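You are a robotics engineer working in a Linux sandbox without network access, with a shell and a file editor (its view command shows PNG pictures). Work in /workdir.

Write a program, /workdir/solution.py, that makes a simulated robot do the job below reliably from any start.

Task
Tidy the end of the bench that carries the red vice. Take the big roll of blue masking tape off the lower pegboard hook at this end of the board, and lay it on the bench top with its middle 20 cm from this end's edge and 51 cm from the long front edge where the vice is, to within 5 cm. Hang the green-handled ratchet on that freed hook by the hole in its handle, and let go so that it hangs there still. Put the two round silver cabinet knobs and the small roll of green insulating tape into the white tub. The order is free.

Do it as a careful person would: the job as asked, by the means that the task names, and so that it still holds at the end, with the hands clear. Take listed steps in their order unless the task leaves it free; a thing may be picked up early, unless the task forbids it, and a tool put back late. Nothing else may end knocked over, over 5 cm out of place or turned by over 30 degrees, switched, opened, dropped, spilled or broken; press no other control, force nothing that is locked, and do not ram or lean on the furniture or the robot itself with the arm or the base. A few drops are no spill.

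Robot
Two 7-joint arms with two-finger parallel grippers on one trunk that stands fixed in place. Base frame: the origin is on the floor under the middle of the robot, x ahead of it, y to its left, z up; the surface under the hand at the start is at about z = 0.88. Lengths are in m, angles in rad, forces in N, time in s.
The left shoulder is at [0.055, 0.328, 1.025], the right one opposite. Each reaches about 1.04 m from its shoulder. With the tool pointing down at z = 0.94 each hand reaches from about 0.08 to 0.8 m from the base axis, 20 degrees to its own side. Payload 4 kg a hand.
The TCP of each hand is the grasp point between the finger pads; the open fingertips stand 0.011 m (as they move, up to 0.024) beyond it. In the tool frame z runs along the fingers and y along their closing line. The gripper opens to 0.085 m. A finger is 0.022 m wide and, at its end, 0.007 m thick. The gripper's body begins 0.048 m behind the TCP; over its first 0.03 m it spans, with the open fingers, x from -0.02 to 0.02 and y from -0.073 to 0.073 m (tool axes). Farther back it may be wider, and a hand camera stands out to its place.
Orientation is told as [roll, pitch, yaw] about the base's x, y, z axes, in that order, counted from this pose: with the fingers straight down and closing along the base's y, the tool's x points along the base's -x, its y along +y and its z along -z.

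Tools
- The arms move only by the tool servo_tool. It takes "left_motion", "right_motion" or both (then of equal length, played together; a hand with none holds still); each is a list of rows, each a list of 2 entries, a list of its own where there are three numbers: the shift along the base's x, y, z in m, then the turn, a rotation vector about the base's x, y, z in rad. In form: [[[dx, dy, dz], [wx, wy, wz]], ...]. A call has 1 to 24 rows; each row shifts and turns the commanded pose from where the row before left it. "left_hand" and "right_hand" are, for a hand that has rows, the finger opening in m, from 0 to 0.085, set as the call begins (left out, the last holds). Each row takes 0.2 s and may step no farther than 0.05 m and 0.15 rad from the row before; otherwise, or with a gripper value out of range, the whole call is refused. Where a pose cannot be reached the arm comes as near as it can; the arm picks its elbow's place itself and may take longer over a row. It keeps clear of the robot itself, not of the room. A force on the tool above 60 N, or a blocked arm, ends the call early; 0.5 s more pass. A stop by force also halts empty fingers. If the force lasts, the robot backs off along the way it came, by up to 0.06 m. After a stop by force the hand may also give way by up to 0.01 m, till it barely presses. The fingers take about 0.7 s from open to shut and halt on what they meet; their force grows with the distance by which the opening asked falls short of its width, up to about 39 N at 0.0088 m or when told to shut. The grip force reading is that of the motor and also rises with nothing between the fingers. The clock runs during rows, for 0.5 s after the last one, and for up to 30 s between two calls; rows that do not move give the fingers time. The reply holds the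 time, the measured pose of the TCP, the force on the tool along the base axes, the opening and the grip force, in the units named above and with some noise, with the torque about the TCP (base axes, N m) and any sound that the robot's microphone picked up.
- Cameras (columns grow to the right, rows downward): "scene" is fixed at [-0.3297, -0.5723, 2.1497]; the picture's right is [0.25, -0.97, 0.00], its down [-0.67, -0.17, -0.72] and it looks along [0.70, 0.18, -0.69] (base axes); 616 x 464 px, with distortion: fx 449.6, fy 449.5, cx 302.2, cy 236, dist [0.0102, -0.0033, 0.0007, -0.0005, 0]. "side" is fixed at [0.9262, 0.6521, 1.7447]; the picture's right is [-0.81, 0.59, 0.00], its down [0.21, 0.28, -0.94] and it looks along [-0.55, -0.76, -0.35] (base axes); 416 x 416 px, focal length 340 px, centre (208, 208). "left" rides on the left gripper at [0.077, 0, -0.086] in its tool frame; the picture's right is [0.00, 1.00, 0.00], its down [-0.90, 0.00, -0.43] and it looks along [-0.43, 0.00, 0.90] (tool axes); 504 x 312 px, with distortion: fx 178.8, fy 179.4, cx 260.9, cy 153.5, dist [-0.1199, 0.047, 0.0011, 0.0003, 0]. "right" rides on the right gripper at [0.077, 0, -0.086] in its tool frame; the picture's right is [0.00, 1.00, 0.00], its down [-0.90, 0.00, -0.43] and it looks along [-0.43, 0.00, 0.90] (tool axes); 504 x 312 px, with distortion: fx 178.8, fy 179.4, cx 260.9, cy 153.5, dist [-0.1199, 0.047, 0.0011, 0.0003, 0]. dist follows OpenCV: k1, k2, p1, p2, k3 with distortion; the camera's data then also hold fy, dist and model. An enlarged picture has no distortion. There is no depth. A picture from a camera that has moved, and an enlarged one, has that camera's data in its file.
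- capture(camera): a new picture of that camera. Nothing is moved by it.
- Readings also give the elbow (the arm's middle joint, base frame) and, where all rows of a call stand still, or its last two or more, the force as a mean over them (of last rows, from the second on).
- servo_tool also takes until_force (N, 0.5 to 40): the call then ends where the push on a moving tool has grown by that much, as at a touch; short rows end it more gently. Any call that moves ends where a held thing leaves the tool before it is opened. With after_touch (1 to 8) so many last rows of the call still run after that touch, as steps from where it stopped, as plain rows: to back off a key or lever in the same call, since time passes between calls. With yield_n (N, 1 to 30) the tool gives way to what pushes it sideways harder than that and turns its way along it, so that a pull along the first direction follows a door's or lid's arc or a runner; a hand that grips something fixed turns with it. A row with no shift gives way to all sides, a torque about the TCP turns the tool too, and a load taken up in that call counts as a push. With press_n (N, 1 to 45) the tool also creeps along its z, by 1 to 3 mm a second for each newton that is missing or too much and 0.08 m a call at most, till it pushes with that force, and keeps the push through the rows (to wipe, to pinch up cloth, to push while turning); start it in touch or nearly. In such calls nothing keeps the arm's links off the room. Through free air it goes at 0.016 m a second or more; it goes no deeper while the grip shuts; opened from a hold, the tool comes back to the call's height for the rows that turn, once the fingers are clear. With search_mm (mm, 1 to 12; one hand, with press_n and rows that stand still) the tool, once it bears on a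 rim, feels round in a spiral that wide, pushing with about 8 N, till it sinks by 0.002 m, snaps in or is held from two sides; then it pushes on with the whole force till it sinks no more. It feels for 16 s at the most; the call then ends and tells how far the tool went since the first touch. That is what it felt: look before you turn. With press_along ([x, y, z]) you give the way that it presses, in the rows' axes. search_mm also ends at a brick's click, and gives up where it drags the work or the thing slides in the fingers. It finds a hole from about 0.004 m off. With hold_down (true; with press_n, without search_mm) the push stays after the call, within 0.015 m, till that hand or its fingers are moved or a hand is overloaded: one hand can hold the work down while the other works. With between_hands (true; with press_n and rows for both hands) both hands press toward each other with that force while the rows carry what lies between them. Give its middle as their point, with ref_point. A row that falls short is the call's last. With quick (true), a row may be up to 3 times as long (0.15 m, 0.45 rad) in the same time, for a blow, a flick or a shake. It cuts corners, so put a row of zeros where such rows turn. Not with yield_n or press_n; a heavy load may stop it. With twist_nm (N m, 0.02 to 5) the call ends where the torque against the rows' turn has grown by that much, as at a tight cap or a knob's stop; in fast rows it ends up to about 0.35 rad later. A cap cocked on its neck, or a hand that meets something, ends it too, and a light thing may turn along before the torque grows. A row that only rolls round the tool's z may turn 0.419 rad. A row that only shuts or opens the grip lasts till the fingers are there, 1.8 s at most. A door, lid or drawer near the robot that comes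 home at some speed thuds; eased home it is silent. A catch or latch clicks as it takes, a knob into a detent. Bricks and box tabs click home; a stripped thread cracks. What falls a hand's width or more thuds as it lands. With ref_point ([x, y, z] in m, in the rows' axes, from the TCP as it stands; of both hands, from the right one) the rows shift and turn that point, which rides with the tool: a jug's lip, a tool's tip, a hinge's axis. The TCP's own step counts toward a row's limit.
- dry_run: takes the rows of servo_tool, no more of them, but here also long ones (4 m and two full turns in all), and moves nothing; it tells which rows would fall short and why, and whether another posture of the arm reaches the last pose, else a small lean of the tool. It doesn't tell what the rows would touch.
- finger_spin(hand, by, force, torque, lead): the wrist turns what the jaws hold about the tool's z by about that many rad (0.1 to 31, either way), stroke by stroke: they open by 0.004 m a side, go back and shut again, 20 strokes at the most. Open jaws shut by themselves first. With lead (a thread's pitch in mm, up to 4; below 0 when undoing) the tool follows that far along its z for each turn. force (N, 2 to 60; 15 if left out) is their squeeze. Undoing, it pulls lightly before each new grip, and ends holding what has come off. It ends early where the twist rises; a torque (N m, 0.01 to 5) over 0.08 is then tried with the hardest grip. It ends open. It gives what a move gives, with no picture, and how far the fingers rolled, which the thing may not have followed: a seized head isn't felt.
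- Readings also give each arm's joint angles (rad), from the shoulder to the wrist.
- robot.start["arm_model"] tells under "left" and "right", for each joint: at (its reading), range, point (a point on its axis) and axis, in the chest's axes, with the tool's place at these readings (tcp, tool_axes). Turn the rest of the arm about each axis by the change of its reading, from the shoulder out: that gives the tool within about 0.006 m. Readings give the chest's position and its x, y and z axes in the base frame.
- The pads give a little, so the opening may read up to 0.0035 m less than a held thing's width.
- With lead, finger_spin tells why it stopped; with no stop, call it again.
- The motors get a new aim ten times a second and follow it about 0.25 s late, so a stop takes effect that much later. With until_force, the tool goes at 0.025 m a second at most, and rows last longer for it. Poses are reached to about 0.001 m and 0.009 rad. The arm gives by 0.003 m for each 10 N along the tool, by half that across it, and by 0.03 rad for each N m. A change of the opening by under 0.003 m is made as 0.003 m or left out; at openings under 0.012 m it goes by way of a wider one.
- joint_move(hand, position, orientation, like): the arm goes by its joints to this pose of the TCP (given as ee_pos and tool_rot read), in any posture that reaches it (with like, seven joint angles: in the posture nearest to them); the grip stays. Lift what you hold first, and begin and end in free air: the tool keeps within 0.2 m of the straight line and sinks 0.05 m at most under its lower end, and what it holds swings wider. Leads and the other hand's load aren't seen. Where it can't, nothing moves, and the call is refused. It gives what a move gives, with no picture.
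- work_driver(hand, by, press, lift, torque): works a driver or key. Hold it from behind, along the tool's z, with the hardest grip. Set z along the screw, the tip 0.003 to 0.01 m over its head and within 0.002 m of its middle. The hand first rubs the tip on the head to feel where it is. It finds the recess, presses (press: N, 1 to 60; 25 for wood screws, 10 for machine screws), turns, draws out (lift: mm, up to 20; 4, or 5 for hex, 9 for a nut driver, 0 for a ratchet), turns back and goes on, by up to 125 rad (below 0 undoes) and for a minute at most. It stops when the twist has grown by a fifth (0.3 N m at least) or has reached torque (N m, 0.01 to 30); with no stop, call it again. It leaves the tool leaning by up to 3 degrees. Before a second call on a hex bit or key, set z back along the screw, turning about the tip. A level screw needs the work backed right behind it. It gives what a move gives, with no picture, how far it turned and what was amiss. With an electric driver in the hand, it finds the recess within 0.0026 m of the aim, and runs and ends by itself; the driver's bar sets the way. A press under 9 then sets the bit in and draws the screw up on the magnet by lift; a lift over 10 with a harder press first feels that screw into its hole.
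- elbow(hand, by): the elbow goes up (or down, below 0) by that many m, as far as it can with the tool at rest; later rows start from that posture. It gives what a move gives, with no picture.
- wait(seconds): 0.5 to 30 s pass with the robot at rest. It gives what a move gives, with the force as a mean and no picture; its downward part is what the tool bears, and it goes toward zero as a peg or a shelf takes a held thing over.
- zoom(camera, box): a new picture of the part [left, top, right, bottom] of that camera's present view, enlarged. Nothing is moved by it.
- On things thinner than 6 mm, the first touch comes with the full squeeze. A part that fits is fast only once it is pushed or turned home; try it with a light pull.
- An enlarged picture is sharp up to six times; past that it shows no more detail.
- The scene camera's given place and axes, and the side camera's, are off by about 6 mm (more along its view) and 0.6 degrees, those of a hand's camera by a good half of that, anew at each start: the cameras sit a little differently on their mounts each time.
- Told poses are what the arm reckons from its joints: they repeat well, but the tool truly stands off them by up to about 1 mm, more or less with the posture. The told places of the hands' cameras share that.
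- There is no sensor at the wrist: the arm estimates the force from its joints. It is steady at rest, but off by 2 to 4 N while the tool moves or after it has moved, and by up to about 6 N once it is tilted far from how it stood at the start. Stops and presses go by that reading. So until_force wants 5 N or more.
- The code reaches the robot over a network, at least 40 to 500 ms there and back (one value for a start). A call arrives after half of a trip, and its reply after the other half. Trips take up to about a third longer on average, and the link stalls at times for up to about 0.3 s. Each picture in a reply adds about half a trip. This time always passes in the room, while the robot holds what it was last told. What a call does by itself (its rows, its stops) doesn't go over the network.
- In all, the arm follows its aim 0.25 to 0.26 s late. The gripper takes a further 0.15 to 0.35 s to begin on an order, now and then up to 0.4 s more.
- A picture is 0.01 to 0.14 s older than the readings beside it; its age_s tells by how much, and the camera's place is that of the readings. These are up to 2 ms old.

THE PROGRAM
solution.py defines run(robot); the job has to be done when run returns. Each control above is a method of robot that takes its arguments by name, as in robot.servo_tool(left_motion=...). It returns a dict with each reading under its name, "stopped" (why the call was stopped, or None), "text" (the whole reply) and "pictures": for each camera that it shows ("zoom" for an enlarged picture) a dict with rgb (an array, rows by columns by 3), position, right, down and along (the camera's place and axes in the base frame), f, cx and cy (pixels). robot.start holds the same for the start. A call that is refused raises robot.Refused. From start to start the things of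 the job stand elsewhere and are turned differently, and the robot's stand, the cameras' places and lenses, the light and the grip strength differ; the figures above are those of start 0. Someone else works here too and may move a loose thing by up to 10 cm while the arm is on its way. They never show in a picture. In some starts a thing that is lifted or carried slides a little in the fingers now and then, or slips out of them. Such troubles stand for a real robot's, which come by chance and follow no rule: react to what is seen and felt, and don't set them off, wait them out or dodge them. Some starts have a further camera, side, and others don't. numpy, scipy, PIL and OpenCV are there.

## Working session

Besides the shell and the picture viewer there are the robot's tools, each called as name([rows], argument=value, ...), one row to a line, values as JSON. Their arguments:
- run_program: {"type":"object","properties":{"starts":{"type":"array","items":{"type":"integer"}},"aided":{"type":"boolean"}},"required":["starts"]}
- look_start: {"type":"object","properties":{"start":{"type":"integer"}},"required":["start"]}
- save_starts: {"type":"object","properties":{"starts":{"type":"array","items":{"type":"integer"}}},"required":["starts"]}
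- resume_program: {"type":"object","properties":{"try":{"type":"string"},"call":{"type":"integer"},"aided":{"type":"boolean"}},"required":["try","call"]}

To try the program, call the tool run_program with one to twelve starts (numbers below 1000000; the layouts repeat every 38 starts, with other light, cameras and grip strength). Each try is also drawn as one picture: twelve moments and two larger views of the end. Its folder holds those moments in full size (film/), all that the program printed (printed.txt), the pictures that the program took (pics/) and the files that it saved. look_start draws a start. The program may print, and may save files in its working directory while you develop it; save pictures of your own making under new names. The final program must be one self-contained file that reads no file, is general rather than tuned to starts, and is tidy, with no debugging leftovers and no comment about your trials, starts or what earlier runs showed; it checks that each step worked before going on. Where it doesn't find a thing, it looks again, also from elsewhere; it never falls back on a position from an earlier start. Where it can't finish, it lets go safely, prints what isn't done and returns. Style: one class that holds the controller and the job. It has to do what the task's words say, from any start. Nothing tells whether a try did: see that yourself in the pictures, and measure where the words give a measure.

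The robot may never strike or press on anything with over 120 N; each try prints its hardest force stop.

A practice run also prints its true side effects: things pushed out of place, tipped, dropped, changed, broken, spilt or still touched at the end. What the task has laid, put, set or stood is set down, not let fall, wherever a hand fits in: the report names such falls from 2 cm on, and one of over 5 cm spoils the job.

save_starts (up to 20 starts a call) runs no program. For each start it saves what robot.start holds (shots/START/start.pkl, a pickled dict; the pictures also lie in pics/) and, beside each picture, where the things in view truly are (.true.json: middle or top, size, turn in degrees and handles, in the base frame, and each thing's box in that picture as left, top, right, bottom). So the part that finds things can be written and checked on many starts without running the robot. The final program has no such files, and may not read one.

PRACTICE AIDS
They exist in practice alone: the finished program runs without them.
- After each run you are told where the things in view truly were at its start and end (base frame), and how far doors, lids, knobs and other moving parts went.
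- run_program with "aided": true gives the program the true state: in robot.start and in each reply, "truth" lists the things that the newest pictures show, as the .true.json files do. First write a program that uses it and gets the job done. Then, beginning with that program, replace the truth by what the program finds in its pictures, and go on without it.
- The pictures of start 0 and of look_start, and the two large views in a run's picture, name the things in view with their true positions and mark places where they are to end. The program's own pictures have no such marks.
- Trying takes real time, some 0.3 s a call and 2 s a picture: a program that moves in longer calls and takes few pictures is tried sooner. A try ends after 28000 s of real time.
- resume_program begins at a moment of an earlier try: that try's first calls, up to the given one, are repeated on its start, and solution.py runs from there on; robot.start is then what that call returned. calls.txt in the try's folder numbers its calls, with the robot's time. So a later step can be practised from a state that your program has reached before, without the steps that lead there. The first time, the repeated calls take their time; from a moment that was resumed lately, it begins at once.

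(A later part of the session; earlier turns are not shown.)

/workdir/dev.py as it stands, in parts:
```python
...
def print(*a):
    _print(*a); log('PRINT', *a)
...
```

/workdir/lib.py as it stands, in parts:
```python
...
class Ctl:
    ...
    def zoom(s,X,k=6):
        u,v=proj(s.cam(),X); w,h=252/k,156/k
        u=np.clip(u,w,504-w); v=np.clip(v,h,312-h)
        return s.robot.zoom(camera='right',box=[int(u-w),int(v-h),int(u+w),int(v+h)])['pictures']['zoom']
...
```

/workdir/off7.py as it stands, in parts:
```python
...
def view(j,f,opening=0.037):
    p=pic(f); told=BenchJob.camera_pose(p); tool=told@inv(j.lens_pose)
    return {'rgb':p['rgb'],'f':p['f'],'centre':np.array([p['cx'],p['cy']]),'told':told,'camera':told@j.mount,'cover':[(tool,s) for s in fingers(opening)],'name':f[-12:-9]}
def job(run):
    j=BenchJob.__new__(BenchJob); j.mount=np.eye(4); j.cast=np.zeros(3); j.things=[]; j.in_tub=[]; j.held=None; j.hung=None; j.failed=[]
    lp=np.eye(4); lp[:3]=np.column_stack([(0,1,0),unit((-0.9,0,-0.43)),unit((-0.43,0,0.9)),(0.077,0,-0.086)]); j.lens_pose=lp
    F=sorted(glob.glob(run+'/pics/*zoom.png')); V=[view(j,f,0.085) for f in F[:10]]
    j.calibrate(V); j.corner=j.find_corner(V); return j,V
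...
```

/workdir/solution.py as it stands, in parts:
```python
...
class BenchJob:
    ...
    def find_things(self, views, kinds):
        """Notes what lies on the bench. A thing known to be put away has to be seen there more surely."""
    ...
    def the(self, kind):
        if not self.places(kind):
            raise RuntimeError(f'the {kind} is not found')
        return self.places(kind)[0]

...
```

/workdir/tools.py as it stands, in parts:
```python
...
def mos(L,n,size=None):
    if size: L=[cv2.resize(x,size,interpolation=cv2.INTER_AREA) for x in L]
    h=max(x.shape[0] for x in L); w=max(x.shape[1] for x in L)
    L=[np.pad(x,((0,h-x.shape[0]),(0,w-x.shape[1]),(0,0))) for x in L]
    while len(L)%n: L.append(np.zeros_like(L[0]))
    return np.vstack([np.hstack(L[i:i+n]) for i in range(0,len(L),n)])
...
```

View /workdir/runs/083_start274/film.png

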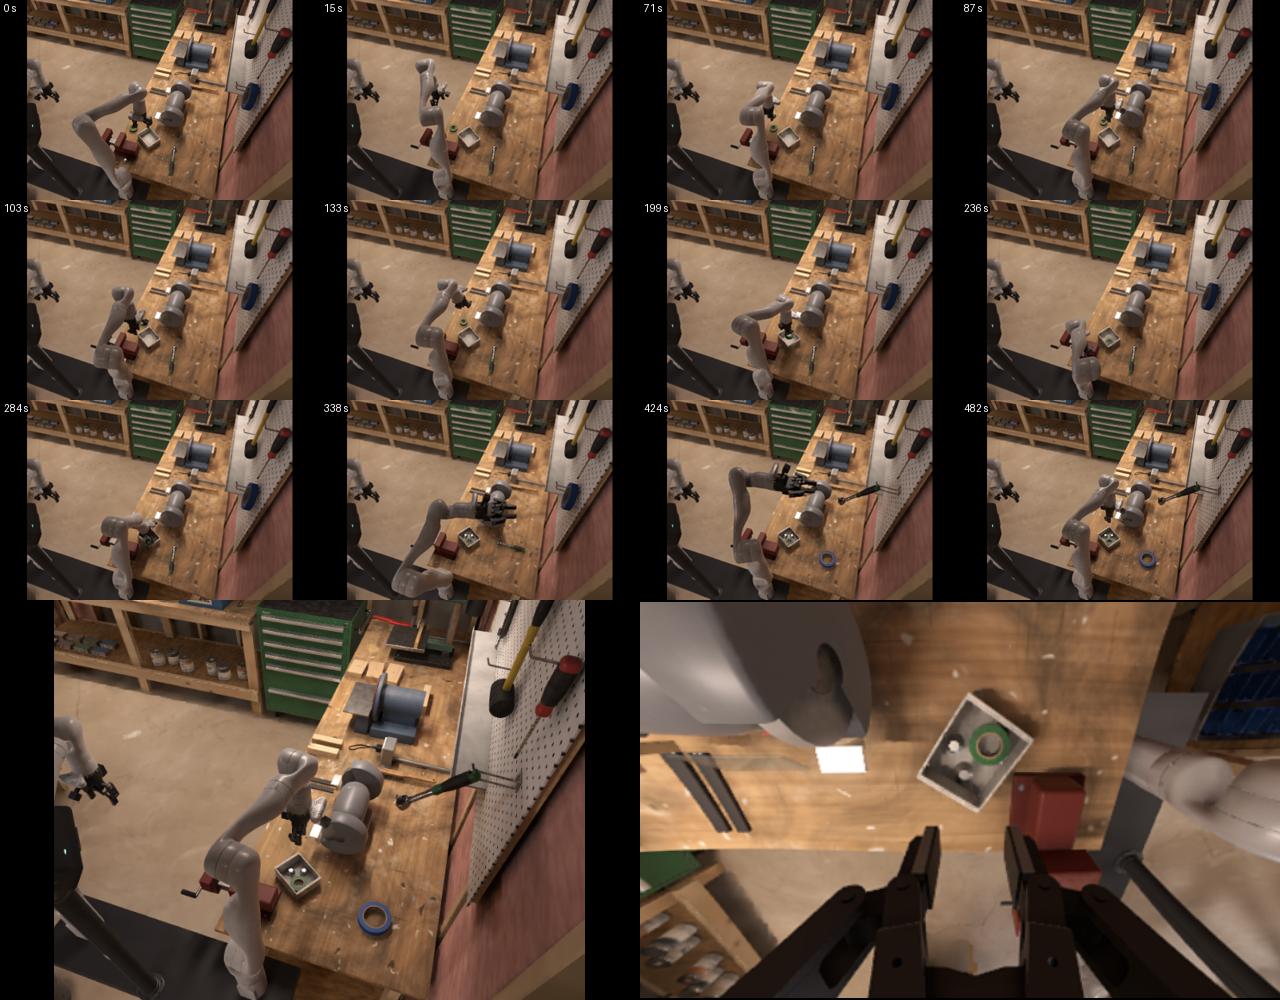

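View /workdir/runs/084_start277/film.png

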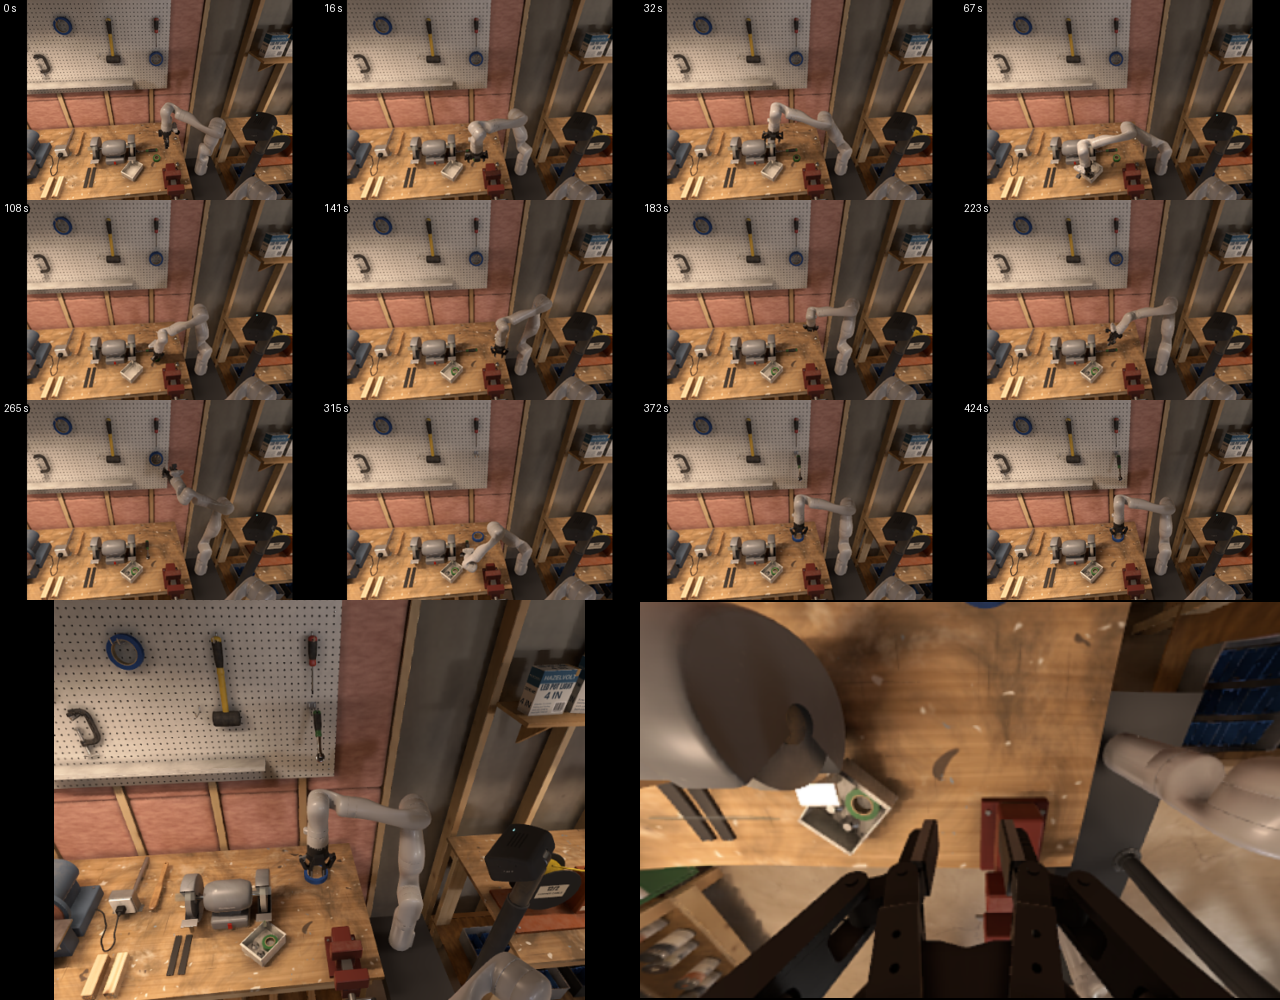

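View /workdir/runs/084_start279/film.png

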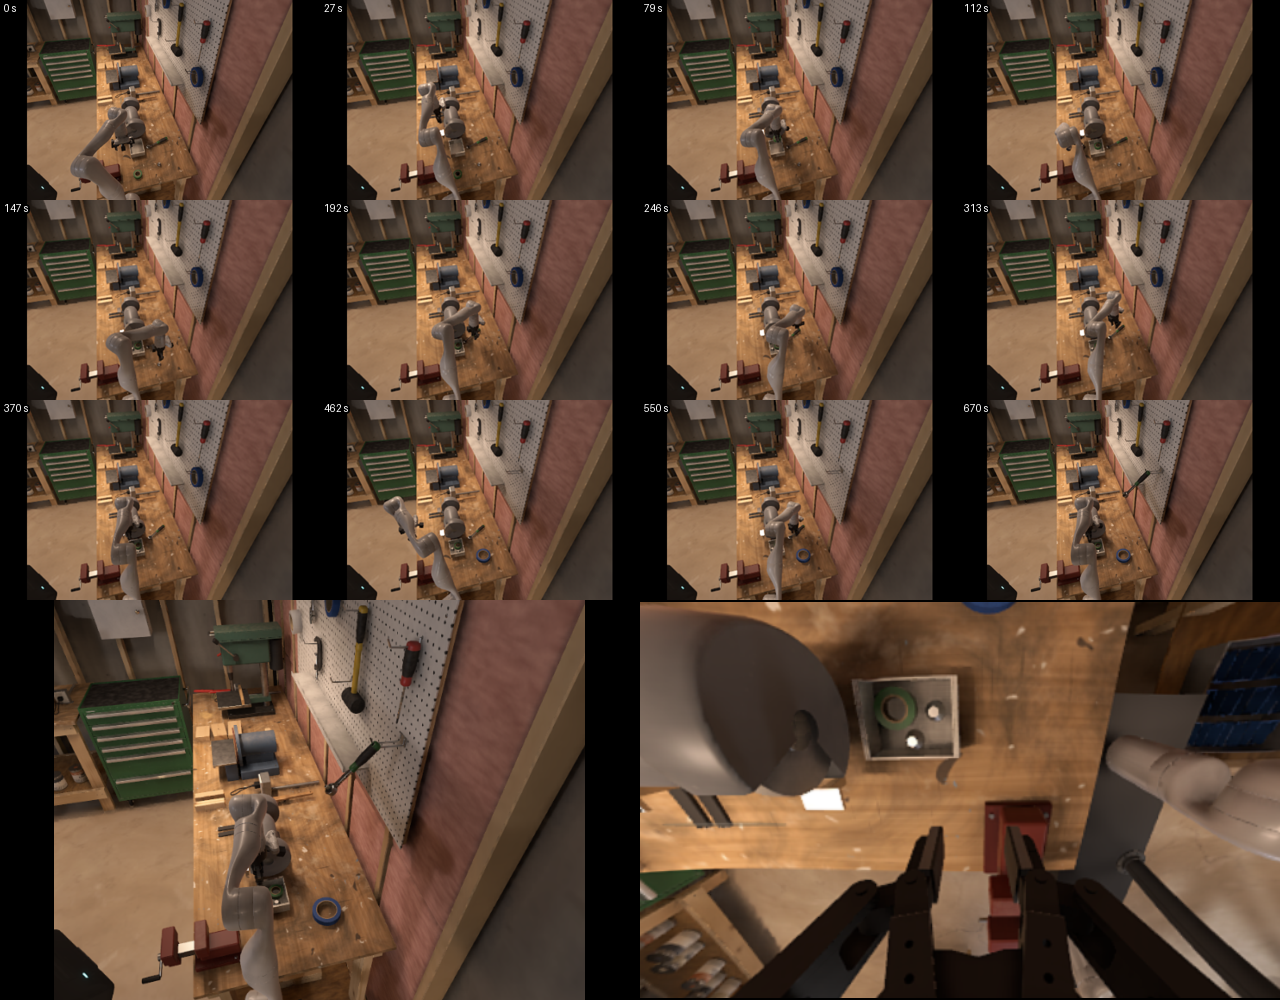

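```bash
cd /workdir && md5sum solution.py main_v13.py runs/084_start281/solution.py && cat > t15.py <<'E'
from off7 import *
from tools import mos
L=[]
for run in ('runs/083_start274','runs/084_start277','runs/084_start279'):
    j,V=job(run); F=sorted(glob.glob(run+'/pics/*zoom.png'))
    W=[view(j,f,0.036) for f in F[-10:]]; j.find_things(W,['tub','roll'])
    r=j.the('roll')[:3,3]; t=j.the('tub'); print(run,'roll from end %.3f from front %.3f'%(r[0]-j.corner[0],j.corner[1]-r[1]),'tub',t[:3,3].round(3),'yaw %.0f'%np.degrees(np.arctan2(t[1,0],t[0,0])))
    best=min(W,key=lambda v:norm((v['camera']-t)[:2,3]-(0,0.03)))
    L+=[best['rgb'][...,::-1].copy(),cv2.imread(F[-11])]
cv2.imwrite('tmp.png',mos(L[0::2]+L[1::2],3))
E
timeout 200 python3 t15.py
```

```text
1c9da763448249c1d5af27e88f9b8e78  solution.py
1c9da763448249c1d5af27e88f9b8e78  main_v13.py
1c9da763448249c1d5af27e88f9b8e78  runs/084_start281/solution.py
runs/083_start274 roll from end 0.200 from front 0.508 tub [ 0.418 -0.366  0.88 ] yaw 56
runs/084_start277 roll from end 0.198 from front 0.508 tub [ 0.635 -0.271  0.88 ] yaw 47
runs/084_start279 roll from end 0.198 from front 0.506 tub [ 0.509 -0.425  0.88 ] yaw 0
```

View /workdir/tmp.png

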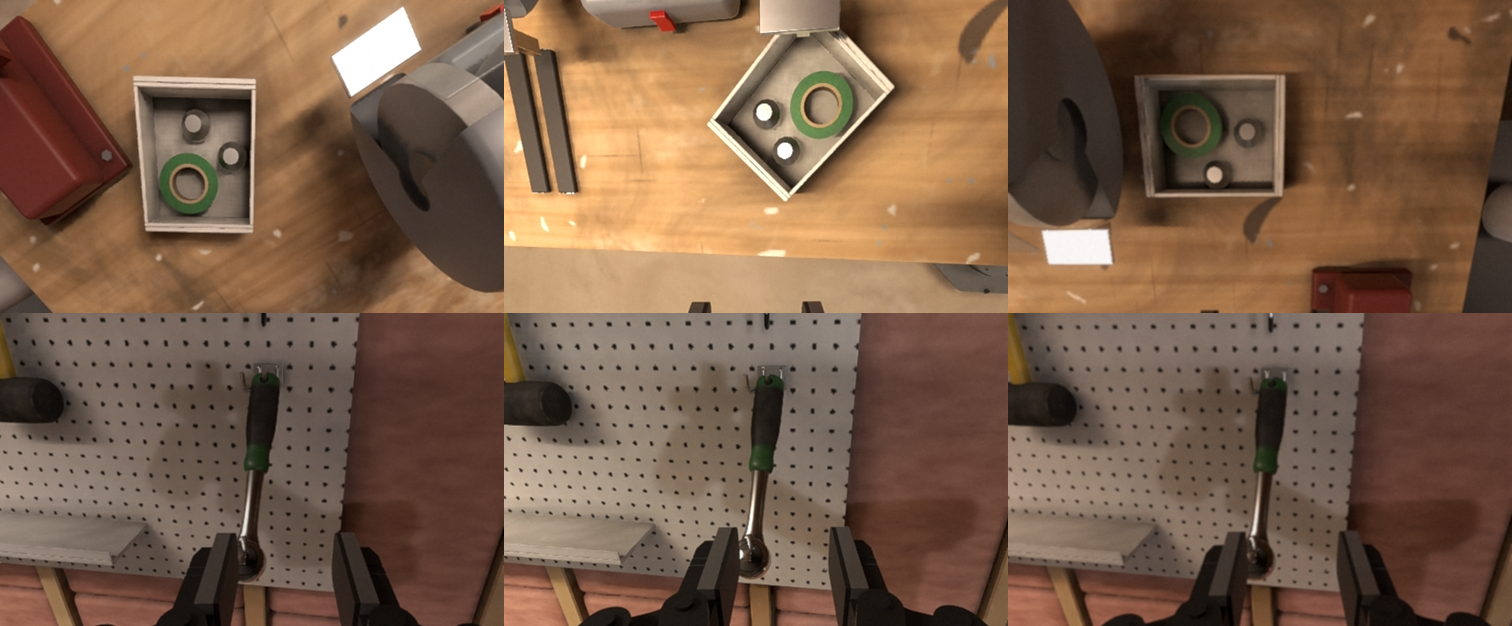

